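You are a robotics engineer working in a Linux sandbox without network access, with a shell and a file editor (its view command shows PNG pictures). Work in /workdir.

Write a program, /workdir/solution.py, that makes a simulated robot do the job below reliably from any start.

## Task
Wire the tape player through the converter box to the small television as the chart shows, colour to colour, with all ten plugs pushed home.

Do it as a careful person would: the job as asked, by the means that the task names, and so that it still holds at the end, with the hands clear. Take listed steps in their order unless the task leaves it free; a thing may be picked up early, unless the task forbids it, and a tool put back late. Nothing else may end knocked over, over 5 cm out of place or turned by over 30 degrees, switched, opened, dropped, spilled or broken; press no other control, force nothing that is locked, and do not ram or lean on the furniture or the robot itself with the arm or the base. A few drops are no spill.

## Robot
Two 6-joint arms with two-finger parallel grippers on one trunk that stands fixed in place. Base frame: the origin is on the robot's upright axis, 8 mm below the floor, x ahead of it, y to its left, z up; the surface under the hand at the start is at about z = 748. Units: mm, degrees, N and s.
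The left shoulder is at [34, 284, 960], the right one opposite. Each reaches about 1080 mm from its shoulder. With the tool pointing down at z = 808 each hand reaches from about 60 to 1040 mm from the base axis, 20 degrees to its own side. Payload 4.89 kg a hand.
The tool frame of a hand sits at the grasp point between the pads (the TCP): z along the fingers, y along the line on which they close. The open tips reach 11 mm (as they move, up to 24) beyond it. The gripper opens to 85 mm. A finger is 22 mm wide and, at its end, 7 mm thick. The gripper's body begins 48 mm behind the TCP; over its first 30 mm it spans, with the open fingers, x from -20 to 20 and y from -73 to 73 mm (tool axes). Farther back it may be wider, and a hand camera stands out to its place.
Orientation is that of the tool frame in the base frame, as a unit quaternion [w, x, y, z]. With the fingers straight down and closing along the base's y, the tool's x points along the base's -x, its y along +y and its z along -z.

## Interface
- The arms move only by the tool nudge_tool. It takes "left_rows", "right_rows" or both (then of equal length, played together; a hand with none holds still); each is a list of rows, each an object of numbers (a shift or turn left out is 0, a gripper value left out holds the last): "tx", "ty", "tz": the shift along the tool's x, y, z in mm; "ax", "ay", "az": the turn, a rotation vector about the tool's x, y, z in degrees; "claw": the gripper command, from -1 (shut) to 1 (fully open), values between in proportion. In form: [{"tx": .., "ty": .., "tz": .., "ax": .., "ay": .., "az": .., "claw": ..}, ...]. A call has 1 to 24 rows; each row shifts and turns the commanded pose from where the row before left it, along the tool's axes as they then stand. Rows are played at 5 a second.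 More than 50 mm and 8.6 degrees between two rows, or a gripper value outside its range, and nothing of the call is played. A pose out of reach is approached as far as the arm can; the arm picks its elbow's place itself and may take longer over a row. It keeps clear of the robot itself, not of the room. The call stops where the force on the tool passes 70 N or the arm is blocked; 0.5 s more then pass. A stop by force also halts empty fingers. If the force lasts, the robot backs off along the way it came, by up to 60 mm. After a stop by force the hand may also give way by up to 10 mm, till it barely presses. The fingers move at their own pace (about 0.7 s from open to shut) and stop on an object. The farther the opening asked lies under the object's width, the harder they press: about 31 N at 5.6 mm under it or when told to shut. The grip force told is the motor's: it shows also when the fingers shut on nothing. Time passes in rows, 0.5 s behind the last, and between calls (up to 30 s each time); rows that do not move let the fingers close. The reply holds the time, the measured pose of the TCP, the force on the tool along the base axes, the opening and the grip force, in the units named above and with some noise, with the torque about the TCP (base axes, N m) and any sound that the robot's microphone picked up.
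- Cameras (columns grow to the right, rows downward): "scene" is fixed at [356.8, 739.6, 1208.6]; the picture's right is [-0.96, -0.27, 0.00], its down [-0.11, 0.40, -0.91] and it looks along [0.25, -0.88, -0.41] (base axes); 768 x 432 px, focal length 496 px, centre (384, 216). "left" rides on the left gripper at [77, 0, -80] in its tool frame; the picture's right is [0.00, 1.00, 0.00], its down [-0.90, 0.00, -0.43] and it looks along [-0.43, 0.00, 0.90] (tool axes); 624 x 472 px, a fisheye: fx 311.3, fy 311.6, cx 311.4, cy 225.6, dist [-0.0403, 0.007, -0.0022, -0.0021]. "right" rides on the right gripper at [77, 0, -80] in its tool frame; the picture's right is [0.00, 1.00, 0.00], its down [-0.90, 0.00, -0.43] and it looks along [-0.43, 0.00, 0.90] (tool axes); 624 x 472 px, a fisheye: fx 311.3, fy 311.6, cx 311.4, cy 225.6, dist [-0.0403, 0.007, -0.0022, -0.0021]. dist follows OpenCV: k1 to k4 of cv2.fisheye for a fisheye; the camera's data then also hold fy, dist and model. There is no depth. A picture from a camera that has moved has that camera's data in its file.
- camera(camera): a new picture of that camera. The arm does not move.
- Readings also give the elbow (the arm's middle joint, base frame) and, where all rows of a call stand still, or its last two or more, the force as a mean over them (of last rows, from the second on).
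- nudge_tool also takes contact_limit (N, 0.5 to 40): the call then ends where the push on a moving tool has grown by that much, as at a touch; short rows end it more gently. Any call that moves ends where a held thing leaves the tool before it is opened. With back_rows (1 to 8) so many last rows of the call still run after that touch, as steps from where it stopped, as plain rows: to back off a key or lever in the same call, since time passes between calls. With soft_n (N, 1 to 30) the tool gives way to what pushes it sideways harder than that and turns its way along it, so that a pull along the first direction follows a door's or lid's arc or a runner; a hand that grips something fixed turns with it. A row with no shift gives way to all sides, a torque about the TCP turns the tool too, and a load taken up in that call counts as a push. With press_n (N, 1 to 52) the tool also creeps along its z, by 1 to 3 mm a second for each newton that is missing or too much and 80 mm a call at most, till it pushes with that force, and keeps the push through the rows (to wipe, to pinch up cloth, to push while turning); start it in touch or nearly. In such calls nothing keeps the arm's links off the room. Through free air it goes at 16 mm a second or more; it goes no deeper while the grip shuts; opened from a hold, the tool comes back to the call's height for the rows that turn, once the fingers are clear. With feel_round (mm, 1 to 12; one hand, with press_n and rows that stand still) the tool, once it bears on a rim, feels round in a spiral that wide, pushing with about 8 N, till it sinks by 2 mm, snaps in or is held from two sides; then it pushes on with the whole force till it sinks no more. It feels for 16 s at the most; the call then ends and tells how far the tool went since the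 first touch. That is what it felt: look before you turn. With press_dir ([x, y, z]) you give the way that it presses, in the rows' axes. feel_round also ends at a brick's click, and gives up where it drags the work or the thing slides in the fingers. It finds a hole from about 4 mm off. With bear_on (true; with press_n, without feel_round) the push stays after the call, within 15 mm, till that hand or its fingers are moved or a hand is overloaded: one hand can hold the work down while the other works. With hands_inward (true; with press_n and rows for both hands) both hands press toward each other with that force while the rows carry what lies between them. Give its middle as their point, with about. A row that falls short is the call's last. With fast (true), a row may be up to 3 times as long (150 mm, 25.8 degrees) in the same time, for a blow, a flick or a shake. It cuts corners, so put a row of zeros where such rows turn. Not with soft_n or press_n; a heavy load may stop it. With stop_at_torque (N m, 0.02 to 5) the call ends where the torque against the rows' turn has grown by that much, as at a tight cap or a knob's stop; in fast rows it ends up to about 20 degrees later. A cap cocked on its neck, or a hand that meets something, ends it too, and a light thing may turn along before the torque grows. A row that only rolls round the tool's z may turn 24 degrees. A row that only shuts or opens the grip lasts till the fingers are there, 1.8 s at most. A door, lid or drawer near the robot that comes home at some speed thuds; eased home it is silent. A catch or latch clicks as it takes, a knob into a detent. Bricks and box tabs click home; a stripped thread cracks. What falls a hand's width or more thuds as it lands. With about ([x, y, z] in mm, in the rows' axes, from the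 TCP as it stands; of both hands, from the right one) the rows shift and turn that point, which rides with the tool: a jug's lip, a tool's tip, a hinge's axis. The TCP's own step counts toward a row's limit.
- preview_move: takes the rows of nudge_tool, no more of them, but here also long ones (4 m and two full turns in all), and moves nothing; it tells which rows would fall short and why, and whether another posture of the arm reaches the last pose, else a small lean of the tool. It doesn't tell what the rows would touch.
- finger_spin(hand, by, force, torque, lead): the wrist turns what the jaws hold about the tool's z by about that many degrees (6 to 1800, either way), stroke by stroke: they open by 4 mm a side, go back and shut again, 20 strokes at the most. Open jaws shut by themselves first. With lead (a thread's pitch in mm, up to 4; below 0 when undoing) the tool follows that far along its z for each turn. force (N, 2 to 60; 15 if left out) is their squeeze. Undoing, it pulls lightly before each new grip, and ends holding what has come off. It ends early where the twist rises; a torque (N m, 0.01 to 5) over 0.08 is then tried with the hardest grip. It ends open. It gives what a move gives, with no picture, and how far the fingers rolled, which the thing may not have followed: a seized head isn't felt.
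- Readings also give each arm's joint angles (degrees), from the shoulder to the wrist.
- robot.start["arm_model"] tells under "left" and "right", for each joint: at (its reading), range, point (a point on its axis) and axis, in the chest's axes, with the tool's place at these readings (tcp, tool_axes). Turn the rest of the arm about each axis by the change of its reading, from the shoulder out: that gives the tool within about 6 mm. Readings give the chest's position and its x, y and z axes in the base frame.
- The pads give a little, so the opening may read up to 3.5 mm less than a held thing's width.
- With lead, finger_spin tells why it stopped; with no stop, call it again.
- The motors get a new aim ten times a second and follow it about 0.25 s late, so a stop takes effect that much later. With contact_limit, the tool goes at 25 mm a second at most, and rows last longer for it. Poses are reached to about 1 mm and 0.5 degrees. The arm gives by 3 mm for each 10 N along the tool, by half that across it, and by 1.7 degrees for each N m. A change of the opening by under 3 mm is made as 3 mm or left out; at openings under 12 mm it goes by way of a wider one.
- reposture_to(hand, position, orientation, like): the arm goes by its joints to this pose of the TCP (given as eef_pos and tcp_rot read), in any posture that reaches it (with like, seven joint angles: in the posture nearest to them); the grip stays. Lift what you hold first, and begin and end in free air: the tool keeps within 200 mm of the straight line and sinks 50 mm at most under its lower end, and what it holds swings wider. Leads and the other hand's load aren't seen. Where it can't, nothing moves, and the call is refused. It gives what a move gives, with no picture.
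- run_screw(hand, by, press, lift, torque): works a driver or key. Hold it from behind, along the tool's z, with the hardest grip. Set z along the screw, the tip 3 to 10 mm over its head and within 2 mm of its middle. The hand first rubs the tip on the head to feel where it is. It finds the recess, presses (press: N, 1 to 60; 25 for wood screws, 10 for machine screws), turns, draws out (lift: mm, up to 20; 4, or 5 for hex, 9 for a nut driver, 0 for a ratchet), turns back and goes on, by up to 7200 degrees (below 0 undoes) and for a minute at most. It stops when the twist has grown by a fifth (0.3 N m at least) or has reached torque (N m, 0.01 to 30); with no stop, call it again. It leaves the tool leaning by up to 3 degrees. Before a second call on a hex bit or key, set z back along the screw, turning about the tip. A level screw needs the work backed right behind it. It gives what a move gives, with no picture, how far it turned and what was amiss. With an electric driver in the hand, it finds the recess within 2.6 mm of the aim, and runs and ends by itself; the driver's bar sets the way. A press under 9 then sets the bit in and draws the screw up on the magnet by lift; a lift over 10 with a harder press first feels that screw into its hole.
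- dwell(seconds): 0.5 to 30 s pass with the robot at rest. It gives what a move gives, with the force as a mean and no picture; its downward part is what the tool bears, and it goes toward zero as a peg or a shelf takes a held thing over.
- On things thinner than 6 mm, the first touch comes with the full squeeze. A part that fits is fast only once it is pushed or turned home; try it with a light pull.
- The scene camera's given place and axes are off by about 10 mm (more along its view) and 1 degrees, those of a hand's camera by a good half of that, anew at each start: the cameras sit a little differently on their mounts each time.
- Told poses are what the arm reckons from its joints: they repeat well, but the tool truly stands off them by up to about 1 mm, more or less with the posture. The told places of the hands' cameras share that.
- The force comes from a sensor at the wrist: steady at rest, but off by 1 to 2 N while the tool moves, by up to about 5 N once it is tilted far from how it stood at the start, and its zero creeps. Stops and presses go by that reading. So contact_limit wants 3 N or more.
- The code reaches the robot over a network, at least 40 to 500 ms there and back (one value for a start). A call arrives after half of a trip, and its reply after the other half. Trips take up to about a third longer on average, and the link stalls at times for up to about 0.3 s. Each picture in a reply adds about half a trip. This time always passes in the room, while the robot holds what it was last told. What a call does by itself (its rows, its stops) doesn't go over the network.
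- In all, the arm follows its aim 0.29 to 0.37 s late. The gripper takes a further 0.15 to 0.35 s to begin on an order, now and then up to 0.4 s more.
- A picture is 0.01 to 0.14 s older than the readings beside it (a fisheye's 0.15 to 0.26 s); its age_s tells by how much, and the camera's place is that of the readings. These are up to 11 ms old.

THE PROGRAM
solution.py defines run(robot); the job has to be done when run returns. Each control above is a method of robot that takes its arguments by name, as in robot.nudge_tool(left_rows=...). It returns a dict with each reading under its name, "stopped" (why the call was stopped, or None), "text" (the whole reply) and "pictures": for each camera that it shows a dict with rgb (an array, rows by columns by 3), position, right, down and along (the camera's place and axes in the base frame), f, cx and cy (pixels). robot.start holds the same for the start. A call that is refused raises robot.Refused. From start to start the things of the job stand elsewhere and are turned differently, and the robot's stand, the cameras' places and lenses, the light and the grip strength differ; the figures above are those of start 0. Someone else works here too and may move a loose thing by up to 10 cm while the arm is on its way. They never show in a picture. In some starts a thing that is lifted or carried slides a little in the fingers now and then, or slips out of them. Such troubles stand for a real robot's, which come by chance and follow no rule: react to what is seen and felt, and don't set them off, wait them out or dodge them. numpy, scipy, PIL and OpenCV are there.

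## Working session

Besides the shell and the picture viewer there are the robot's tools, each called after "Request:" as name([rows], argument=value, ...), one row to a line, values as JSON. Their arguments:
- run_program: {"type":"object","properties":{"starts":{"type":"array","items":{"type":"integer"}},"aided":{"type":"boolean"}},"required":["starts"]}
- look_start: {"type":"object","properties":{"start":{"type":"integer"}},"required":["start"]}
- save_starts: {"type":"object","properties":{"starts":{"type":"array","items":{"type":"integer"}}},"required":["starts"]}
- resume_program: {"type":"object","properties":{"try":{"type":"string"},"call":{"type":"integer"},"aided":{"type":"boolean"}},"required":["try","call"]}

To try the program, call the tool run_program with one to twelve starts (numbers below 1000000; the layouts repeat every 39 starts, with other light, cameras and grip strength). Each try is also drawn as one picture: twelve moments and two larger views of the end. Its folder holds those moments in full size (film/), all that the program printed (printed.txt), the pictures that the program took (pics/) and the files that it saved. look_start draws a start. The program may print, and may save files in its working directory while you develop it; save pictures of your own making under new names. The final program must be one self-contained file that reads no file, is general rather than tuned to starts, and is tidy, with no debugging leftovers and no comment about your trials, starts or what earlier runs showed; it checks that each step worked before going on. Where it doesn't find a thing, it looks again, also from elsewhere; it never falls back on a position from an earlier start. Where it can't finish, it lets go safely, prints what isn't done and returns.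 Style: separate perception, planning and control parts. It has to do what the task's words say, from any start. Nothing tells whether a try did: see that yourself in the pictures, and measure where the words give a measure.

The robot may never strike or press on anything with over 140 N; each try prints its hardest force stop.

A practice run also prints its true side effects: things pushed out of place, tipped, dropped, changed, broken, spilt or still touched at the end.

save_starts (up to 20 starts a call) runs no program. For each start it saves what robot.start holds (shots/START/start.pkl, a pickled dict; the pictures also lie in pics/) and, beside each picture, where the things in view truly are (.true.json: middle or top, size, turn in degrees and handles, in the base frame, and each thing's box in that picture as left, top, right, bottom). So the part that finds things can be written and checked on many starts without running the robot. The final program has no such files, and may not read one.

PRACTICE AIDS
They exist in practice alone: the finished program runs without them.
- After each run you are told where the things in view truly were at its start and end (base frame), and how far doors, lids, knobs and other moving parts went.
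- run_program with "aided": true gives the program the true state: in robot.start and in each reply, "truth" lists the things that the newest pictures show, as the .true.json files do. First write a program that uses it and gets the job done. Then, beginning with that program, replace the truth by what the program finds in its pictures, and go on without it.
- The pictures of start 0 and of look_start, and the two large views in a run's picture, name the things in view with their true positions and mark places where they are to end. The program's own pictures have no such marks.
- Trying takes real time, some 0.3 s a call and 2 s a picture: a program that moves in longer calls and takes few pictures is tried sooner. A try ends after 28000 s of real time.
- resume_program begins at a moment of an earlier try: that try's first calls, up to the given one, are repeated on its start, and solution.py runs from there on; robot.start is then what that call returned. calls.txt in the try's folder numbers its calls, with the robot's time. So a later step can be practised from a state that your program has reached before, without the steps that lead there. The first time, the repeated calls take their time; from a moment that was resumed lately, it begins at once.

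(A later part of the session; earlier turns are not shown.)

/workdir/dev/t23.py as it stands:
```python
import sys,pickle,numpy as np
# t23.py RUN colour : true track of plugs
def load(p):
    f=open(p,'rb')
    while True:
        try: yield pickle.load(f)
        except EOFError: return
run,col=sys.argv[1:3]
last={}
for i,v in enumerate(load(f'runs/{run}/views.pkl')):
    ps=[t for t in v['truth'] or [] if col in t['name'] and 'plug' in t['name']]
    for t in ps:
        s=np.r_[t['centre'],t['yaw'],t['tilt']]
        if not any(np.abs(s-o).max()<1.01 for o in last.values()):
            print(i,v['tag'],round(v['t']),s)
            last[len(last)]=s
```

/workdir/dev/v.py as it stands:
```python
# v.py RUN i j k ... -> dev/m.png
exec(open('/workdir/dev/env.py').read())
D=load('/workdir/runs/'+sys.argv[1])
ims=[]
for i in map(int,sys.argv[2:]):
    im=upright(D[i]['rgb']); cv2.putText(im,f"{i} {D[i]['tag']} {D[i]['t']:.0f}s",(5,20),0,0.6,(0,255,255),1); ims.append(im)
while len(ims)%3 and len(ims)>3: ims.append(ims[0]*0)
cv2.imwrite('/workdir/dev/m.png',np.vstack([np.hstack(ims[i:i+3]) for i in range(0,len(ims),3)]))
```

Request:
run_program(starts=[18,21,27,30,33,34,35,76,58,65,42,56], aided=true)

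```text
start 18: the program ran to its end; ended at 1039 s after 689 calls; force stops 0; side effects: none; picture: runs/015_start18/film.png
truly, at the start (base frame, mm): white audio lead middle [653.0, 331.0, 733.0]; white audio plug middle [783.0, 364.0, 737.0], turned -100.0 degrees; white audio plug middle [764.0, 256.0, 737.0], turned -100.0 degrees; yellow video lead middle [589.0, 19.0, 734.0]; yellow video plug middle [715.0, 65.0, 737.0], turned -94.0 degrees; yellow video plug middle [706.0, -45.0, 737.0], turned -94.0 degrees; red audio lead middle [599.0, -33.0, 733.0]; red audio plug middle [723.0, 18.0, 737.0], turned -92.0 degrees; red audio plug middle [720.0, -92.0, 737.0], turned -92.0 degrees; black picture lead middle [532.0, -195.0, 733.0]; black picture plug middle [648.0, -136.0, 736.0], turned -91.0 degrees; black picture plug middle [655.0, -246.0, 736.0], turned -89.0 degrees; grey power lead middle [476.0, -211.0, 732.0]; grey power plug middle [599.0, -197.0, 737.0], turned -113.0 degrees; grey power plug middle [579.0, -304.0, 736.0], turned -109.0 degrees; small television middle [821.0, -357.0, 829.0], turned -98.0 degrees
truly, at the end (base frame, mm): white audio lead middle [675.0, 98.0, 752.0]; white audio plug middle [799.0, 181.0, 773.0], turned -94.0 degrees; white audio plug middle [782.0, -3.0, 772.0], turned -95.0 degrees; yellow video lead middle [688.0, 97.0, 750.0]; yellow video plug middle [802.0, 221.0, 772.0], turned -94.0 degrees; yellow video plug middle [778.0, -43.0, 773.0], turned -95.0 degrees; red audio lead middle [673.0, 105.0, 748.0]; red audio plug middle [796.0, 141.0, 772.0], turned -94.0 degrees; red audio plug middle [785.0, 37.0, 772.0], turned -95.0 degrees; black picture lead middle [647.0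, -185.0, 750.0]; black picture plug middle [771.0, -98.0, 773.0], turned -94.0 degrees; black picture plug middle [745.0, -296.0, 772.0], turned -99.0 degrees; grey power lead middle [643.0, -178.0, 752.0]; grey power plug middle [767.0, -147.0, 772.0], turned -95.0 degrees; grey power plug middle [752.0, -247.0, 773.0], turned -98.0 degrees; small television middle [821.0, -357.0, 829.0], turned -98.0 degrees
All ten plugs are home.

start 21: the program ran to its end; ended at 968 s after 634 calls; force stops 0; side effects: none; picture: runs/015_start21/film.png
truly, at the start (base frame, mm): white audio lead middle [701.0, 111.0, 748.0]; white audio plug middle [785.0, 215.0, 751.0], turned -63.0 degrees; white audio plug middle [835.0, 117.0, 751.0], turned -63.0 degrees; yellow video lead middle [564.0, 20.0, 744.0]; yellow video plug middle [689.0, 68.0, 751.0], turned -93.0 degrees; yellow video plug middle [683.0, -41.0, 751.0], turned -93.0 degrees; red audio lead middle [660.0, -171.0, 749.0]; red audio plug middle [779.0, -109.0, 751.0], turned -83.0 degrees; red audio plug middle [785.0, -218.0, 751.0], turned -87.0 degrees; black picture lead middle [676.0, -136.0, 748.0]; black picture plug middle [771.0, -54.0, 751.0], turned -79.0 degrees; black picture plug middle [812.0, -157.0, 751.0], turned -74.0 degrees; grey power lead middle [652.0, -409.0, 748.0]; grey power plug middle [770.0, -350.0, 751.0], turned -88.0 degrees; grey power plug middle [773.0, -460.0, 751.0], turned -88.0 degrees; small television middle [907.0, -389.0, 844.0], turned -95.0 degrees
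truly, at the end (base frame, mm): white audio lead middle [755.0, 72.0, 763.0]; white audio plug middle [877.0, 150.0, 787.0], turned -94.0 degrees; white audio plug middle [859.0, -28.0, 787.0], turned -96.0 degrees; yellow video lead middle [763.0, 71.0, 767.0]; yellow video plug middle [880.0, 190.0, 787.0], turned -94.0 degrees; yellow video plug middle [855.0, -68.0, 787.0], turned -96.0 degrees; red audio lead middle [765.0, 76.0, 773.0]; red audio plug middle [873.0, 110.0, 787.0], turned -95.0 degrees; red audio plug middle [862.0, 12.0, 787.0], turned -95.0 degrees; black picture lead middle [728.0, -217.0, 765.0]; black picture plug middle [847.0, -122.0, 787.0], turned -95.0 degrees; black picture plug middle [827.0, -331.0, 787.0], turned -97.0 degrees; grey power lead middle [721.0, -214.0, 766.0]; grey power plug middle [843.0, -172.0, 787.0], turned -95.0 degrees; grey power plug middle [832.0, -282.0, 787.0], turned -95.0 degrees
All ten plugs are home.

start 27: the program ran to its end; ended at 1193 s after 803 calls; force stops 0; side effects: none; picture: runs/015_start27/film.png
truly, at the start (base frame, mm): white audio lead middle [615.0, 324.0, 750.0]; white audio plug middle [737.0, 377.0, 754.0], turned -90.0 degrees; white audio plug middle [737.0, 266.0, 754.0], turned -92.0 degrees; yellow video lead middle [622.0, 201.0, 750.0]; yellow video plug middle [756.0, 221.0, 754.0], turned -105.0 degrees; yellow video plug middle [724.0, 116.0, 754.0], turned -106.0 degrees; red audio lead middle [564.0, -15.0, 751.0]; red audio plug middle [691.0, 26.0, 754.0], turned -97.0 degrees; red audio plug middle [679.0, -82.0, 754.0], turned -96.0 degrees; black picture lead middle [600.0, -100.0, 750.0]; black picture plug middle [709.0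, -27.0, 753.0], turned -81.0 degrees; black picture plug middle [728.0, -135.0, 753.0], turned -80.0 degrees; grey power lead middle [489.0, -163.0, 748.0]; grey power plug middle [618.0, -192.0, 754.0], turned -125.0 degrees; grey power plug middle [550.0, -278.0, 753.0], turned -129.0 degrees; small television middle [826.0, -352.0, 846.0], turned -93.0 degrees
truly, at the end (base frame, mm): white audio lead middle [667.0, 100.0, 769.0]; white audio plug middle [787.0, 187.0, 789.0], turned -91.0 degrees; white audio plug middle [779.0, 8.0, 789.0], turned -92.0 degrees; yellow video lead middle [679.0, 102.0, 768.0]; yellow video plug middle [788.0, 227.0, 789.0], turned -91.0 degrees; yellow video plug middle [777.0, -31.0, 789.0], turned -92.0 degrees; red audio lead middle [664.0, 98.0, 766.0]; red audio plug middle [786.0, 147.0, 789.0], turned -92.0 degrees; red audio plug middle [780.0, 48.0, 789.0], turned -92.0 degrees; black picture lead middle [649.0, -184.0, 766.0]; black picture plug middle [773.0, -87.0, 789.0], turned -90.0 degrees; black picture plug middle [744.0, -297.0, 789.0], turned -93.0 degrees; grey power lead middle [644.0, -175.0, 768.0]; grey power plug middle [771.0, -136.0, 789.0], turned -92.0 degrees; grey power plug middle [747.0, -247.0, 790.0], turned -93.0 degrees; small television middle [826.0, -352.0, 846.0], turned -93.0 degrees
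grey lead: the fingers shut to 0 mm instead of 4 mm
grey lead: the fingers shut to 0 mm instead of 17 mm
grey lead: the fingers shut to 0 mm instead of 17 mm
All ten plugs are home.

start 30: the program ran to its end; ended at 1038 s after 626 calls; force stops 0; side effects: none; picture: runs/015_start30/film.png
truly, at the start (base frame, mm): white audio lead middle [578.0, 306.0, 750.0]; white audio plug middle [675.0, 397.0, 754.0], turned -71.0 degrees; white audio plug middle [712.0, 293.0, 754.0], turned -73.0 degrees; yellow video lead middle [669.0, 232.0, 750.0]; yellow video plug middle [802.0, 253.0, 754.0], turned -105.0 degrees; yellow video plug middle [772.0, 147.0, 754.0], turned -106.0 degrees; red audio lead middle [647.0, 29.0, 750.0]; red audio plug middle [774.0, 79.0, 754.0], turned -94.0 degrees; red audio plug middle [762.0, -31.0, 754.0], turned -86.0 degrees; black picture lead middle [652.0, -64.0, 751.0]; black picture plug middle [752.0, 23.0, 754.0], turned -74.0 degrees; black picture plug middle [781.0, -83.0, 754.0], turned -74.0 degrees; grey power lead middle [557.0, -250.0, 750.0]; grey power plug middle [650.0, -157.0, 754.0], turned -70.0 degrees; grey power plug middle [688.0, -260.0, 754.0], turned -70.0 degrees; small television middle [894.0, -322.0, 847.0], turned -97.0 degrees
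truly, at the end (base frame, mm): white audio lead middle [724.0, 134.0, 769.0]; white audio plug middle [845.0, 220.0, 790.0], turned -93.0 degrees; white audio plug middle [835.0, 41.0, 790.0], turned -93.0 degrees; yellow video lead middle [737.0, 137.0, 767.0]; yellow video plug middle [847.0, 260.0, 790.0], turned -93.0 degrees; yellow video plug middle [833.0, 1.0, 790.0], turned -93.0 degrees; red audio lead middle [723.0, 130.0, 764.0]; red audio plug middle [843.0, 180.0, 790.0], turned -93.0 degrees; red audio plug middle [837.0, 81.0, 790.0], turned -93.0 degrees; black picture lead middle [713.0, -146.0, 767.0]; black picture plug middle [828.0, -54.0, 790.0], turned -93.0 degrees; black picture plug middle [816.0, -262.0, 789.0], turned -98.0 degrees; grey power lead middle [707.0, -147.0, 770.0]; grey power plug middle [825.0, -104.0, 790.0], turned -94.0 degrees; grey power plug middle [823.0, -212.0, 791.0], turned -97.0 degrees
All ten plugs are home.

start 33: the program ran to its end; ended at 887 s after 638 calls; force stops 0; side effects: none; picture: runs/015_start33/film.png
truly, at the start (base frame, mm): white audio lead middle [660.0, 362.0, 737.0]; white audio plug middle [794.0, 363.0, 740.0], turned -114.0 degrees; white audio plug middle [750.0, 263.0, 740.0], turned -114.0 degrees; yellow video lead middle [522.0, 50.0, 735.0]; yellow video plug middle [645.0, 109.0, 740.0], turned -88.0 degrees; yellow video plug middle [643.0, -2.0, 741.0], turned -87.0 degrees; red audio lead middle [643.0, -31.0, 737.0]; red audio plug middle [758.0, 37.0, 740.0], turned -84.0 degrees; red audio plug middle [771.0, -73.0, 740.0], turned -84.0 degrees; black picture lead middle [578.0, -154.0, 738.0]; black picture plug middle [666.0, -56.0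, 741.0], turned -67.0 degrees; black picture plug middle [709.0, -157.0, 740.0], turned -68.0 degrees; grey power lead middle [556.0, -248.0, 739.0]; grey power plug middle [688.0, -230.0, 740.0], turned -104.0 degrees; grey power plug middle [654.0, -334.0, 740.0], turned -108.0 degrees; small television middle [891.0, -373.0, 833.0], turned -95.0 degrees
truly, at the end (base frame, mm): white audio lead middle [706.0, 86.0, 756.0]; white audio plug middle [836.0, 171.0, 776.0], turned -89.0 degrees; white audio plug middle [808.0, -11.0, 776.0], turned -92.0 degrees; yellow video lead middle [717.0, 88.0, 757.0]; yellow video plug middle [835.0, 211.0, 776.0], turned -89.0 degrees; yellow video plug middle [807.0, -51.0, 776.0], turned -93.0 degrees; red audio lead middle [709.0, 65.0, 751.0]; red audio plug middle [836.0, 131.0, 776.0], turned -89.0 degrees; red audio plug middle [810.0, 29.0, 776.0], turned -92.0 degrees; black picture lead middle [696.0, -208.0, 755.0]; black picture plug middle [802.0, -106.0, 776.0], turned -91.0 degrees; black picture plug middle [811.0, -315.0, 776.0], turned -96.0 degrees; grey power lead middle [692.0, -204.0, 755.0]; grey power plug middle [801.0, -156.0, 776.0], turned -92.0 degrees; grey power plug middle [816.0, -265.0, 777.0], turned -96.0 degrees
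All ten plugs are home.

start 34: the program ran to its end; ended at 1156 s after 744 calls; force stops 0; side effects: none; picture: runs/015_start34/film.png
truly, at the start (base frame, mm): white audio lead middle [596.0, 393.0, 738.0]; white audio plug middle [730.0, 389.0, 742.0], turned -116.0 degrees; white audio plug middle [682.0, 290.0, 742.0], turned -116.0 degrees; yellow video lead middle [649.0, 209.0, 738.0]; yellow video plug middle [781.0, 235.0, 742.0], turned -103.0 degrees; yellow video plug middle [756.0, 128.0, 742.0], turned -103.0 degrees; red audio lead middle [576.0, 20.0, 738.0]; red audio plug middle [696.0, 79.0, 742.0], turned -88.0 degrees; red audio plug middle [700.0, -31.0, 742.0], turned -88.0 degrees; black picture lead middle [583.0, -120.0, 739.0]; black picture plug middle [712.0, -108.0, 742.0], turned -106.0 degrees; black picture plug middle [680.0, -213.0, 742.0], turned -110.0 degrees; grey power lead middle [484.0, -163.0, 737.0]; grey power plug middle [610.0, -125.0, 742.0], turned -100.0 degrees; grey power plug middle [596.0, -234.0, 742.0], turned -97.0 degrees; small television middle [834.0, -330.0, 835.0], turned -98.0 degrees
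truly, at the end (base frame, mm): white audio lead middle [684.0, 130.0, 757.0]; white audio plug middle [809.0, 209.0, 778.0], turned -96.0 degrees; white audio plug middle [790.0, 30.0, 778.0], turned -96.0 degrees; yellow video lead middle [696.0, 131.0, 756.0]; yellow video plug middle [813.0, 249.0, 778.0], turned -96.0 degrees; yellow video plug middle [786.0, -9.0, 778.0], turned -96.0 degrees; red audio lead middle [681.0, 129.0, 754.0]; red audio plug middle [805.0, 170.0, 778.0], turned -96.0 degrees; red audio plug middle [794.0, 70.0, 778.0], turned -96.0 degrees; black picture lead middle [667.0, -151.0, 756.0]; black picture plug middle [777.0, -64.0, 778.0], turned -95.0 degrees; black picture plug middle [778.0, -263.0, 777.0], turned -106.0 degrees; grey power lead middle [666.0, -148.0, 757.0]; grey power plug middle [772.0, -113.0, 778.0], turned -96.0 degrees; grey power plug middle [791.0, -215.0, 778.0], turned -105.0 degrees
grey lead: the grey plug in the converter has to be put in again
All ten plugs are home.

start 35: the program ran to its end; ended at 948 s after 663 calls; force stops 0; side effects: none; picture: runs/015_start35/film.png
truly, at the start (base frame, mm): white audio lead middle [488.0, 209.0, 736.0]; white audio plug middle [564.0, 319.0, 741.0], turned -59.0 degrees; white audio plug middle [621.0, 226.0, 741.0], turned -59.0 degrees; yellow video lead middle [547.0, 101.0, 738.0]; yellow video plug middle [651.0, 186.0, 741.0], turned -75.0 degrees; yellow video plug middle [679.0, 79.0, 741.0], turned -75.0 degrees; red audio lead middle [629.0, 10.0, 737.0]; red audio plug middle [750.0, 85.0, 741.0], turned -91.0 degrees; red audio plug middle [749.0, -25.0, 741.0], turned -91.0 degrees; black picture lead middle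 [614.0, -178.0, 738.0]; black picture plug middle [739.0, -135.0, 741.0], turned -95.0 degrees; black picture plug middle [728.0, -244.0, 741.0], turned -95.0 degrees; grey power lead middle [592.0, -398.0, 738.0]; grey power plug middle [649.0, -279.0, 741.0], turned -50.0 degrees; grey power plug middle [719.0, -364.0, 741.0], turned -50.0 degrees; small television middle [915.0, -325.0, 834.0], turned -92.0 degrees
truly, at the end (base frame, mm): white audio lead middle [669.0, 91.0, 757.0]; white audio plug middle [778.0, 193.0, 777.0], turned -83.0 degrees; white audio plug middle [792.0, 16.0, 777.0], turned -84.0 degrees; yellow video lead middle [681.0, 93.0, 755.0]; yellow video plug middle [773.0, 233.0, 777.0], turned -83.0 degrees; yellow video plug middle [796.0, -24.0, 777.0], turned -84.0 degrees; red audio lead middle [672.0, 71.0, 754.0]; red audio plug middle [783.0, 153.0, 777.0], turned -83.0 degrees; red audio plug middle [788.0, 56.0, 777.0], turned -84.0 degrees; black picture lead middle [705.0, -184.0, 755.0]; black picture plug middle [799.0, -79.0, 777.0], turned -83.0 degrees; black picture plug middle [833.0, -271.0, 777.0], turned -93.0 degrees; grey power lead middle [703.0, -184.0, 757.0]; grey power plug middle [805.0, -128.0, 776.0], turned -84.0 degrees; grey power plug middle [835.0, -221.0, 777.0], turned -92.0 degrees
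All ten plugs are home.

start 76: the program ran to its end; ended at 946 s after 703 calls; force stops 0; side effects: none; picture: runs/015_start76/film.png
truly, at the start (base frame, mm): white audio lead middle [616.0, 264.0, 743.0]; white audio plug middle [695.0, 372.0, 746.0], turned -60.0 degrees; white audio plug middle [750.0, 277.0, 746.0], turned -60.0 degrees; yellow video lead middle [632.0, 112.0, 743.0]; yellow video plug middle [764.0, 136.0, 746.0], turned -104.0 degrees; yellow video plug middle [738.0, 29.0, 746.0], turned -104.0 degrees; red audio lead middle [729.0, -49.0, 744.0]; red audio plug middle [846.0, 17.0, 746.0], turned -87.0 degrees; red audio plug middle [852.0, -93.0, 746.0], turned -87.0 degrees; black picture lead middle [668.0, -186.0, 743.0]; black picture plug middle [760.0, -92.0, 746.0], turned -69.0 degrees; black picture plug middle [799.0, -195.0, 746.0], turned -69.0 degrees; grey power lead middle [645.0, -314.0, 743.0]; grey power plug middle [754.0, -240.0, 746.0], turned -81.0 degrees; grey power plug middle [772.0, -349.0, 746.0], turned -81.0 degrees
truly, at the end (base frame, mm): white audio lead middle [769.0, 136.0, 763.0]; white audio plug middle [896.0, 225.0, 782.0], turned -84.0 degrees; white audio plug middle [875.0, 48.0, 782.0], turned -88.0 degrees; yellow video lead middle [780.0, 137.0, 760.0]; yellow video plug middle [893.0, 265.0, 782.0], turned -85.0 degrees; yellow video plug middle [877.0, 8.0, 782.0], turned -88.0 degrees; red audio lead middle [769.0, 141.0, 759.0]; red audio plug middle [899.0, 185.0, 782.0], turned -85.0 degrees; red audio plug middle [873.0, 88.0, 782.0], turned -88.0 degrees; black picture lead middle [777.0, -155.0, 760.0]; black picture plug middle [876.0, -47.0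, 782.0], turned -87.0 degrees; black picture plug middle [898.0, -254.0, 782.0], turned -97.0 degrees; grey power lead middle [774.0, -153.0, 761.0]; grey power plug middle [879.0, -97.0, 781.0], turned -88.0 degrees; grey power plug middle [903.0, -205.0, 782.0], turned -96.0 degrees
All ten plugs are home.

start 58: the program ran to its end; ended at 989 s after 641 calls; force stops 0; side effects: none; picture: runs/015_start58/film.png
truly, at the start (base frame, mm): white audio lead middle [641.0, 239.0, 740.0]; white audio plug middle [722.0, 345.0, 743.0], turned -62.0 degrees; white audio plug middle [774.0, 248.0, 743.0], turned -62.0 degrees; yellow video lead middle [613.0, 180.0, 741.0]; yellow video plug middle [689.0, 290.0, 743.0], turned -58.0 degrees; yellow video plug middle [747.0, 197.0, 743.0], turned -59.0 degrees; red audio lead middle [685.0, 40.0, 741.0]; red audio plug middle [794.0, 117.0, 743.0], turned -79.0 degrees; red audio plug middle [816.0, 8.0, 743.0], turned -80.0 degrees; black picture lead middle [682.0, -31.0, 740.0]; black picture plug middle [770.0, 67.0, 743.0], turned -67.0 degrees; black picture plug middle [813.0, -34.0, 743.0], turned -67.0 degrees; grey power lead middle [630.0, -115.0, 741.0]; grey power plug middle [758.0, -98.0, 744.0], turned -110.0 degrees; grey power plug middle [729.0, -205.0, 743.0], turned -107.0 degrees; small television middle [959.0, -246.0, 836.0], turned -91.0 degrees
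truly, at the end (base frame, mm): white audio lead middle [718.0, 203.0, 758.0]; white audio plug middle [826.0, 290.0, 780.0], turned -85.0 degrees; white audio plug middle [839.0, 112.0, 779.0], turned -85.0 degrees; yellow video lead middle [730.0, 186.0, 758.0]; yellow video plug middle [823.0, 330.0, 779.0], turned -84.0 degrees; yellow video plug middle [842.0, 72.0, 779.0], turned -85.0 degrees; red audio lead middle [740.0, 141.0, 754.0]; red audio plug middle [830.0, 250.0, 779.0], turned -85.0 degrees; red audio plug middle [835.0, 152.0, 779.0], turned -85.0 degrees; black picture lead middle [750.0, -97.0, 757.0]; black picture plug middle [844.0, 17.0, 779.0], turned -84.0 degrees; black picture plug middle [876.0, -194.0, 779.0], turned -92.0 degrees; grey power lead middle [746.0, -94.0, 758.0]; grey power plug middle [848.0, -33.0, 779.0], turned -85.0 degrees; grey power plug middle [877.0, -144.0, 780.0], turned -91.0 degrees
All ten plugs are home.

start 65: the program ran to its end; ended at 985 s after 715 calls; force stops 0; side effects: none; picture: runs/015_start65/film.png
truly, at the start (base frame, mm): white audio lead middle [654.0, 154.0, 737.0]; white audio plug middle [743.0, 254.0, 740.0], turned -66.0 degrees; white audio plug middle [788.0, 153.0, 740.0], turned -66.0 degrees; yellow video lead middle [547.0, -32.0, 736.0]; yellow video plug middle [660.0, 53.0, 740.0], turned -75.0 degrees; yellow video plug middle [670.0, -63.0, 740.0], turned -75.0 degrees; red audio lead middle [628.0, -72.0, 737.0]; red audio plug middle [747.0, -10.0, 740.0], turned -87.0 degrees; red audio plug middle [753.0, -119.0, 740.0], turned -87.0 degrees; black picture lead middle [623.0, -317.0, 738.0]; black picture plug middle [741.0, -256.0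, 740.0], turned -87.0 degrees; black picture plug middle [744.0, -367.0, 740.0], turned -86.0 degrees; grey power lead middle [580.0, -404.0, 738.0]; grey power plug middle [707.0, -437.0, 740.0], turned -129.0 degrees; grey power plug middle [639.0, -524.0, 740.0], turned -128.0 degrees; small television middle [858.0, -482.0, 833.0], turned -95.0 degrees
truly, at the end (base frame, mm): white audio lead middle [710.0, -18.0, 756.0]; white audio plug middle [840.0, 59.0, 776.0], turned -91.0 degrees; white audio plug middle [812.0, -113.0, 776.0], turned -94.0 degrees; yellow video lead middle [719.0, -20.0, 756.0]; yellow video plug middle [841.0, 99.0, 776.0], turned -91.0 degrees; yellow video plug middle [809.0, -153.0, 776.0], turned -94.0 degrees; red audio lead middle [709.0, -17.0, 752.0]; red audio plug middle [840.0, 19.0, 776.0], turned -91.0 degrees; red audio plug middle [815.0, -73.0, 776.0], turned -94.0 degrees; black picture lead middle [709.0, -278.0, 754.0]; black picture plug middle [803.0, -207.0, 776.0], turned -95.0 degrees; black picture plug middle [778.0, -424.0, 776.0], turned -97.0 degrees; grey power lead middle [685.0, -308.0, 756.0]; grey power plug middle [800.0, -258.0, 776.0], turned -94.0 degrees; grey power plug middle [783.0, -375.0, 776.0], turned -95.0 degrees
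All ten plugs are home.

start 42: the program ran to its end; ended at 1841 s after 1074 calls; force stops 0; side effects: none; picture: runs/015_start42/film.png
truly, at the start (base frame, mm): white audio lead middle [591.0, 110.0, 740.0]; white audio plug middle [705.0, 174.0, 745.0], turned -81.0 degrees; white audio plug middle [722.0, 66.0, 745.0], turned -90.0 degrees; yellow video lead middle [674.0, 34.0, 744.0]; yellow video plug middle [803.0, 107.0, 745.0], turned -80.0 degrees; yellow video plug middle [785.0, -3.0, 746.0], turned -76.0 degrees; red audio lead middle [671.0, -82.0, 743.0]; red audio plug middle [784.0, -39.0, 745.0], turned -100.0 degrees; red audio plug middle [800.0, -146.0, 745.0], turned -98.0 degrees; black picture lead middle [672.0, -92.0, 744.0]; black picture plug middle [811.0, -130.0, 745.0], turned -121.0 degrees; black picture plug middle [727.0, -187.0, 745.0], turned -112.0 degrees; grey power lead middle [561.0, -296.0, 741.0]; grey power plug middle [677.0, -234.0, 745.0], turned -86.0 degrees; grey power plug middle [684.0, -343.0, 745.0], turned -86.0 degrees; small television middle [909.0, -417.0, 838.0], turned -94.0 degrees
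truly, at the end (base frame, mm): white audio lead middle [765.0, 20.0, 760.0]; white audio plug middle [896.0, 114.0, 781.0], turned -91.0 degrees; white audio plug middle [861.0, -67.0, 781.0], turned -95.0 degrees; yellow video lead middle [779.0, 14.0, 760.0]; yellow video plug middle [896.0, 154.0, 781.0], turned -90.0 degrees; yellow video plug middle [858.0, -107.0, 781.0], turned -96.0 degrees; red audio lead middle [781.0, -23.0, 760.0]; red audio plug middle [895.0, 74.0, 781.0], turned -91.0 degrees; red audio plug middle [865.0, -27.0, 781.0], turned -95.0 degrees; black picture lead middle [730.0, -247.0, 759.0]; black picture plug middle [850.0, -162.0, 782.0], turned -95.0 degrees; black picture plug middle [828.0, -361.0, 781.0], turned -94.0 degrees; grey power lead middle [722.0, -250.0, 760.0]; grey power plug middle [846.0, -211.0, 781.0], turned -95.0 degrees; grey power plug middle [831.0, -312.0, 781.0], turned -93.0 degrees
black lead: the plug has slipped out of the fingers
black lead: the fingers came down on something
black lead: the lead is held back
black lead: the fingers came down on something
yellow lead: the fingers came down on something
black lead: the lead is held back
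All ten plugs are home.

start 56: the program ran to its end; ended at 1739 s after 1228 calls; force stops 1, the hardest at 70 N; side effects: none; picture: runs/015_start56/film.png
truly, at the start (base frame, mm): white audio lead middle [584.0, 252.0, 745.0]; white audio plug middle [698.0, 322.0, 748.0], turned -83.0 degrees; white audio plug middle [712.0, 212.0, 748.0], turned -83.0 degrees; yellow video lead middle [541.0, 44.0, 745.0]; yellow video plug middle [616.0, 156.0, 748.0], turned -58.0 degrees; yellow video plug middle [674.0, 62.0, 748.0], turned -58.0 degrees; red audio lead middle [572.0, -171.0, 745.0]; red audio plug middle [668.0, -78.0, 748.0], turned -70.0 degrees; red audio plug middle [705.0, -181.0, 748.0], turned -70.0 degrees; black picture lead middle [517.0, -219.0, 746.0]; black picture plug middle [626.0, -144.0, 748.0], turned -80.0 degrees; black picture plug middle [644.0, -253.0, 748.0], turned -81.0 degrees; grey power lead middle [493.0, -260.0, 744.0]; grey power plug middle [606.0, -191.0, 748.0], turned -83.0 degrees; grey power plug middle [619.0, -300.0, 748.0], turned -83.0 degrees; small television middle [845.0, -339.0, 841.0], turned -84.0 degrees
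truly, at the end (base frame, mm): white audio lead middle [668.0, 100.0, 768.0]; white audio plug middle [787.0, 175.0, 784.0], turned -85.0 degrees; white audio plug middle [750.0, -7.0, 784.0], turned 90.0 degrees; yellow video lead middle [721.0, 70.0, 796.0]; yellow video plug middle [783.0, 215.0, 784.0], turned -84.0 degrees; yellow video plug middle [751.0, -47.0, 784.0], turned -89.0 degrees; red audio lead middle [694.0, 34.0, 764.0]; red audio plug middle [790.0, 135.0, 784.0], turned -85.0 degrees; red audio plug middle [749.0, 33.0, 784.0], turned -89.0 degrees; black picture lead middle [641.0, -205.0, 762.0]; black picture plug middle [749.0, -102.0, 784.0], turned -89.0 degrees; black picture plug middle [755.0, -297.0, 784.0], turned -85.0 degrees; grey power lead middle [633.0, -208.0, 764.0]; grey power plug middle [750.0, -152.0, 785.0], turned -88.0 degrees; grey power plug middle [750.0, -248.0, 784.0], turned -84.0 degrees
white lead: the white plug in the converter isn't home
white lead: the white plug in the converter isn't home
white lead: the white plug in the converter isn't home
white lead: the white plug in the converter has to be put in again
white lead: stopped in row 3 (right hand): the force on the tool changed by as much as was
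white lead: the plug isn't where it was seen
white lead: the white plug in the player isn't home
white lead: the white plug in the player isn't home
white lead: the white plug in the player isn't home
white lead: the white plug in the player has to be put in again
All ten plugs are home.
```

```bash
cd /workdir && W=175 dev/lg 015_start56 "=====|PRINT|HAUL|no brace|push|PULL|STOP.*70|grasp|gripped|held|confirm white|close" | sed -n '/yellow plug in the player/,$p' | head -70; python dev/t23.py 015_start56 white | tail -42 | awk '{$1=$1};1' | tr '\n' ';'
```

```text
[600s v102] ===== yellow plug in the player left
[615s v108] close ['phono [614 156 749] y39 p0 s0.96 err[-1. -0.5 1.] 1 0']
[615s v108] grasp open 28 snags 0 cost -2 tilt 14 entry None cord 29 tries 1
[626s v110] gripped 12.4 [0.49 -0.56 -0.39]
[638s v112] held 0.97 nose [0. -0. 0.1] TRUE [0.7 -0.2 -1.2] pitch 0 nose [0.7 0.3 -1.2]
[660s v113] push 0 0 home 13.2 TRUE [0.5 0.4 -1.2] pitch -0 nose [0.5 0.1 -1.2]
[667s v114] ===== white plug in the converter left
[682s v120] close ['phono [707 212 749] y7 p-0 s0.95 err[-1.1 0.1 1.5] 0 -0']
[682s v120] grasp open 28 snags 0 cost 6 tilt 14 entry [0. 20. 0.] cord 25 tries 1
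[696s v122] gripped 12.4 [0.23 -0.36 0.16]
[713s v124] held 0.98 nose [-0.1 -0.1 0.] TRUE [1.4 0.1 -1.7] pitch 0 nose [1.4 -0. -1.7]
[741s v125] push 0 0 firm 16.6 TRUE [-4.5 -0.1 -4.3] pitch 4 nose [-4.5 -0. -2.1]
[761s v129] confirm white plug in the converter empty False 0.97 [-2.2 0.6 -0.7] phono [745 -7 783] y1 p0 s0.00 err[2.8 0.2 0.3] 1 -2
[770s v129] STOP stopped in row 1 (right hand): the force on the tool passed its limit at 70 N (the readings are from after the stop); the commande [-0.88 -0.99 1.26]
[785s v130] push behind firm 13.2 2.3 phono [745 -7 783] y1 p0 s0.00 err[2.8 -0.8 0.2] 1 -1
[791s v130] PRINT white lead: the white plug in the converter isn't home
[800s v134] confirm white plug in the converter empty False 0.97 [-2.5 0.6 0.4] phono [745 -7 783] y1 p0 s0.00 err[2.8 -0.8 0.2] 1 -1
[826s v135] push behind firm 13.3 2.1 phono [745 -7 783] y1 p0 s0.00 err[1.8 0.2 0.3] 1 -2
[832s v135] PRINT white lead: the white plug in the converter isn't home
[841s v139] confirm white plug in the converter empty False 0.97 [-2.3 0.5 -0.2] phono [745 -7 783] y1 p0 s0.00 err[2.8 0.2 0.3] 1 -2
[869s v140] push behind firm 13.5 2.3 phono [745 -7 783] y1 p0 s0.00 err[1.8 -0.8 0.3] 1 -2
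[875s v140] PRINT white lead: the white plug in the converter isn't home
[884s v144] confirm white plug in the converter empty False 0.97 [-2.3 0.7 0.] phono [745 -7 783] y1 p0 s0.00 err[2.8 -0.8 0.2] 1 -1
[891s v145] PULL OUT 12.0
[901s v145] PRINT white lead: the white plug in the converter has to be put in again
[928s v150] ===== white plug in the converter right
[943s v156] close ['phono [709 8 759] y-9 p-32 s0.94 err[-1.1 0.2 0.1] 7 -1']
[943s v156] grasp open 28 snags 3 cost 15 tilt 0 entry [0. 40. 0.] cord 29 tries 1
[957s v157] PRINT white lead: stopped in row 3 (right hand): contact 
[976s v161] ===== white plug in the converter left
[991s v167] close []
[991s v167] PRINT white lead: the plug isn't where it was seen
[1016s v172] ===== white plug in the converter right
[1032s v178] close ['phono [727 -17 761] y-33 p-37 s0.90 err[-0.8 0.5 0.3] -3 0']
[1032s v178] grasp None cord 29 tries 1
[1032s v178] HAUL open 20.0 snags 1 cost 9 tilt 3 entry None [-65.11 -1.86 -46.07] by [-30.21 36.3 0.] [-4.91 0. -93.74]
[1045s v180] gripped 2.3 [0.18 -0.65 -0.19]
[1168s v218] ===== white plug in the converter left
[1183s v224] close ['phono [705 1 765] y-48 p-38 s0.89 err[-3.4 -1.3 1.7] 12 1']
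[1183s v224] grasp open 28 snags 48 cost 65 tilt 0 entry [-40. 0. 0.] cord 29 tries 2
[1183s v224] HAUL open 20.0 snags 0 cost 0 tilt 3 entry None [-40.39 2.22 -14.63] by [-35.79 -66.16 0.] [0.57 -0. 10.82]
[1196s v226] gripped 2.3 [0.08 0.19 -0.66]
[1215s v228] ===== white plug in the converter right
[1230s v234] close ['phono [674 -31 752] y28 p-18 s0.91 err[7.9 -2.7 2.7] 155 -0']
[1230s v234] grasp open 18 snags 50 cost 74 tilt 14 entry [0. 12. 0.] cord 29 tries 1
[1244s v236] gripped 12.9 [-1.14 -0.43 -2.63]
[1254s v238] held 0.93 nose [0.1 1.7 -0.8] TRUE [7.8 2. 1.8] pitch 4 nose [-35. -9.1 -23.]
[1275s v239] push 0 0 home 10.0 TRUE [10.7 -0.1 -0.9] pitch 2 nose [-49.3 0.9 -0.8]
[1287s v240] ===== white plug in the player left
[1302s v246] close ['phono [658 252 749] y47 p0 s0.96 err[-1.8 -0. 1.3] -0 0']
[1302s v246] grasp open 28 snags 0 cost -2 tilt 14 entry None cord 29 tries 1
[1315s v248] gripped 12.0 [0.39 0.36 0.47]
[1325s v250] held 0.97 nose [-0.1 0.1 -0.] TRUE [0.9 -0.6 -1.4] pitch -0 nose [0.8 0.6 -1.4]
[1350s v251] push 0 0 yielding 17.0 TRUE [1.3 0.5 -2.] pitch -1 nose [1.3 0.8 -2.5]
[1364s v255] confirm white plug in the player empty False 0.98 [-3.2 0.4 1.2] phono [764 178 785] y3 p0 s0.00 err[3.9 -0.1 0.5] -0 1
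[1407s v256] push behind yielding 19.0 3.7 phono [764 178 785] y3 p0 s0.00 err[-1.1 0.2 0.5] -0 0
[1420s v256] PRINT white lead: the white plug in the player isn't home
[1428s v260] confirm white plug in the player empty False 0.98 [-3.6 0.3 0.7] phono [768 177 785] y3 p0 s0.00 err[3.4 -0.7 0.5] 0 0
[1470s v261] push behind yielding 19.9 6.4 phono [768 177 785] y3 p0 s0.00 err[-5.5 1.7 0.4] 0 1
[1483s v261] PRINT white lead: the white plug in the player isn't home
[1492s v265] confirm white plug in the player empty False 0.98 [-3.6 0.3 0.2] phono [777 175 785] y5 p0 s0.00 err[3.2 -0.5 0.5] 1 1
[1534s v266] push behind yielding 16.8 5.5 phono [777 175 785] y5 p0 s0.00 err[-1.7 0.9 0.5] -0 0
[1547s v266] PRINT white lead: the white plug in the player isn't home
[1556s v270] confirm white plug in the player empty False 0.97 [-3.7 0.2 1.] phono [783 174 785] y6 p0 s0.00 err[4. -0.7 0.5] 1 1
[1563s v271] PULL OUT 12.0
[1571s v271] PRINT white lead: the white plug in the player has to be put in again
[1573s v272] ===== white plug in the player left
[1588s v278] close ['phono [707 177 749] y7 p0 s0.97 err[-0.6 -0.2 1.4] 0 0']
[1588s v278] grasp open 28 snags 0 cost -2 tilt 14 entry None cord 29 tries 1
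[1600s v280] gripped 12.0 [0.2 0.54 -0.33]
0 measure_desk 8 [698. 322. 748. -83. 90.];0 measure_desk 8 [712. 212. 748. -83. 90.];122 inspect 711 [683. 305. 748. -41. 90.];122 inspect 711 [643. -2. 814. -89. 76.];123 inspect 713 [678. 295. 748. -38. 90.];123 inspect 713 [658. -17. 814. -89. 76.];124 insert 741 [679. 293. 748. -35. 90.];124 insert 741 [747. -7. 783. -89. 92.];134 press_home 826 [679. 292. 748. -33. 90.];145 find_plugs 908 [ 713. 7. 756. -106. 59.];157 find_plugs 964 [ 730. -19. 758. -120. 53.];180 haul 1053 [667. 265. 748. -34. 90.];180 haul 1053 [ 688. 18. 775. -143. 76.];181 find_mouth 1064 [662. 255. 748. -35. 90.];181 find_mouth 1064 [ 709. -2. 759. -150. 51.];226 haul 1204 [ 680. -32. 759. -143. 52.];227 find_plugs 1210 [679. -29. 751. 143. 72.];235 take 1244 [679. -28. 749. 135. 76.];236 inspect 1252 [660. 256. 748. -38. 90.];236 inspect 1252 [647. 0. 809. 116. 62.];237 inspect 1254 [660. 257. 748. -43. 90.];237 inspect 1254 [662. -16. 809. 116. 62.];238 insert 1275 [662. 256. 748. -43. 90.];238 insert 1275 [750. -6. 783. 89. 91.];248 inspect 1323 [655. 187. 813. -86. 76.];249 inspect 1325 [670. 170. 813. -86. 76.];249 inspect 1325 [750. -7. 784. 91. 91.];250 insert 1350 [765. 179. 784. -88. 88.];255 press_home 1407 [769. 178. 784. -87. 90.];260 press_home 1470 [778. 176. 784. -87. 89.];265 press_home 1534 [783. 175. 784. -85. 90.];271 find_plugs 1573 [712. 178. 748. -83. 90.];280 inspect 1606 [681. 173. 813. -83. 76.];281 inspect 1609 [697. 158. 813. -83. 76.];282 insert 1630 [787. 175. 784. -85. 90.];
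```

```bash
cd /workdir && for v in 124 129 250 255 282; do echo "-- v$v"; grep " v$v\]" runs/015_start56/log.txt | grep -E "cmd|STOP|brace|eased" | sed 's/  */ /g; s/\[ /[/g; s/ \]/]/g; s/^[^]]*\] //; s/cmd //; s/the force on the tool//' | cut -c1-110 | tr '\n' ';'; echo; done; python dev/v.py 015_start56 124 129 238 250 255 260
```

```text
-- v124
2.5 [-2.7 -0.2 -0.9] [-0.2 -0.3 0.1] ;2.5 [-0.6 -0.1 -0.3] [-2.6 -0.6 0.3] ;2.5 [-0.1 -0.3 0.4] [-8.2 1.3 2.6] ;1.4 [3.2 0.1 0.9] [-4. -0.7 2.6] ;2.5 [5.6 -0.3 1.2] [-4.5 0.1 2.4] ;2.5 [7.2 -0. 1.3] [-7.1 0.6 2.1] ;2.5 [8.3 -0.1 1.3] [-9.9 1.1 0.6] ;1.4 [8.8 -0. 1.3] [-11.8 0.3 1.3] ;1.4 [9.2 -0.1 1.2] [-16.1 1.2 2.1] ;1.4 [9.4 -0. 1.4] [-18.8 0.9 1.4] ;1.4 [9.5 0. 1.4] [-20.6 -0.3 1.6] ;1.4 [9.7 -0.1 1.5] [-24.2 0.8 2.3] ;1.4 [9.9 0.1 2.] [-26.6 0.4 0.8] ;1.4 [10.1 0. 2.1] [-31.2 1.2 0.8] ;1.4 [11.6 0. 1.5] [-32.9 2.1 -0.4] ;1.4 [12. 0.1 1.5] [-34.2 0.3 1.] ;1.4 [13.6 0.1 1.7] [-34.5 0.4 2.1] ;1.4 [15. 0. 2.2] [-33.6 -0.3 1.2] ;1.4 [16.2 -0.1 2.7] [-35.2 1. 1.4] ;1.4 [16.6 0. 3.] [-37.1 1.3 1.5] ;eased [16.5 0.1 2.9] [-5.9 0.4 1.8];
-- v129
STOP stopped in row 1 (right hand):  passed its limit at 70 N (the readings are from after the stop); the comm;2.5 [7.9 0.1 2.4] [-6.7 0.1 4.2] ;0.3 [8.1 -0. 2.5] [-7. 0.6 2.5] ;2.5 [9.3 0.1 3.4] [-10.2 -1.2 2.5] ;1.4 [9.9 0.2 3.5] [-13.2 -0.5 2.8] ;1.4 [10.9 0.1 4.1] [-14.6 0.5 2.4] ;1.4 [11. 0.1 4.1] [-16.5 0.2 2.1] ;1.4 [11.6 0.3 4.1] [-18.2 -0.6 1.4] ;1.4 [11.8 0.3 4.2] [-22.5 -1.1 1.9] ;1.4 [12. 0.3 4.2] [-26.6 -0.8 2.] ;1.4 [12.4 0.6 4.7] [-29.5 -0.3 1.1] ;1.4 [12.5 0.6 4.7] [-34.4 -0.2 1.2] ;1.4 [12.6 0.7 4.8] [-37.2 -1.9 1.7] ;1.4 [12.7 0.7 4.8] [-41.2 -1.9 2.3] ;1.4 [13.1 0.6 4.9] [-44.6 0.4 1.3] ;1.4 [13.1 0.6 4.9] [-45.6 0.3 1.4] ;1.4 [13.2 0.7 5.] [-51.1 -0.4 2.4] ;eased [12.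 0.5 4.7] [-13.5 -1.1 2.6];
-- v250
2.5 [-3.1 -0.3 0.4] [-0.2 -0.2 0.1] ;2.5 [-0.5 -0.2 -0.1] [-0.3 -0.5 0.] ;2.5 [2.4 0.1 0.2] [-1.4 1. -0.6] ;2.5 [4.2 0.1 -0.1] [-4.1 0.3 0.] ;2.5 [6.3 0. 0.1] [-4.6 1. 0.3] ;2.5 [7.6 -0.1 0.1] [-7.8 1.3 0.8] ;2.5 [9.1 -0.1 0.5] [-12.6 1.1 0.6] ;1.4 [9.4 -0.1 0.6] [-14.7 1.2 1.4] ;1.4 [9.6 0. 0.6] [-16.8 0.5 1.5] ;1.4 [9.9 0. 0.5] [-20.4 1.1 0.4] ;1.4 [11.5 -0.2 0.9] [-20.7 -1.7 1.2] ;1.4 [13.3 -1.2 1.3] [-19.4 -1.7 1.5] ;1.4 [13.9 -1.1 1.8] [-20.4 0.1 1.5] ;1.4 [15.1 -1.4 1.5] [-21.9 -1.6 2.7] ;0.3 [15.6 -2. 1.7] [-21.1 -0.5 1.2] ;1.4 [17. -2.5 1.8] [-21.2 -2.4 0.8] ;eased [16.9 -2.6 1.7] [-8.1 0.7 1.5];
-- v255
STOP stopped in row 9 (right hand):  changed by as much as was asked; the commanded pose now lies on the row's;braced [0.13 0.4 -0.91] [0.39 -0.18 -20.7] [-8.07 -6.16 35.13];2.5 [5.7 0.3 0.3] [-10.9 1.5 1.] ;1.4 [5.8 0.5 0.5] [-16.1 0.8 1.] ;1.4 [7.1 0.2 0.8] [-17.4 1.3 0.9] ;1.4 [6.6 -0.2 0.6] [-21.3 1. 1.4] ;1.4 [6.7 0.1 0.8] [-24.4 -0.3 0.8] ;1.4 [6.7 0.1 1.] [-28.5 0.9 1.3] ;1.4 [7.7 -0. 0.9] [-30.7 1.5 0.9] ;1.4 [8.4 0.5 1.6] [-32. -0.7 2.8] ;1.4 [8.5 0.4 1.9] [-35. 0.6 2.2] ;1.4 [8.8 0. 2.] [-40. 0. 2.7] ;1.4 [10.9 0.1 3.4] [-38.3 0.6 3.4] ;0.3 [11. 0.1 3.3] [-38.1 0.3 2.7] ;1.4 [11.8 0.2 4.6] [-41.3 1.8 2.6] ;0.3 [12.2 0.6 5.1] [-40.4 -0. 2.7] ;1.4 [14.2 1.2 6.2] [-38.6 0.4 4.1] ;0.3 [14.4 1.4 6.7] [-37.9 0.3 3.2] ;0.3 [14.6 1. 7.] [-38.3 1.8 1.5] ;1.4 [15. 1.1 7.3] [-40.3 0.8 1.3] ;1.4 [15.8 1.3 7.4] [-42.7 -0. 2.2] ;1.4 [19. 2. 7.9] [-37.8 1.5 2.] ;eased [17. 1.7 6.2] [-13.9 1.5 1.];
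-- v282
2.5 [-3.2 -0.4 0.3] [-0.9 -0.1 0.2] ;2.5 [-0.9 -0.3 0.3] [-1.1 0.1 0.] ;2.5 [1.5 0.1 0.6] [-2.3 1.4 1.] ;2.5 [3.2 0.2 0.6] [-3.6 1.2 1.] ;2.5 [5.5 -0. 0.7] [-5.4 1.3 1.9] ;2.5 [7.2 0. 0.9] [-9. 1.8 1.2] ;1.4 [7.3 0.1 0.9] [-9.4 0.9 0.8] ;1.4 [8.3 0.4 1.] [-11. -0. 0.5] ;1.4 [9.9 0.3 1.] [-13. 1.3 1.4] ;1.4 [10.4 0.4 1.] [-13.2 -0.5 1.4] ;1.4 [11.5 0.4 1.] [-12.8 -0.4 -0.3] snap;eased [12.7 0.1 0.8] [-5.3 2.7 3.];
```

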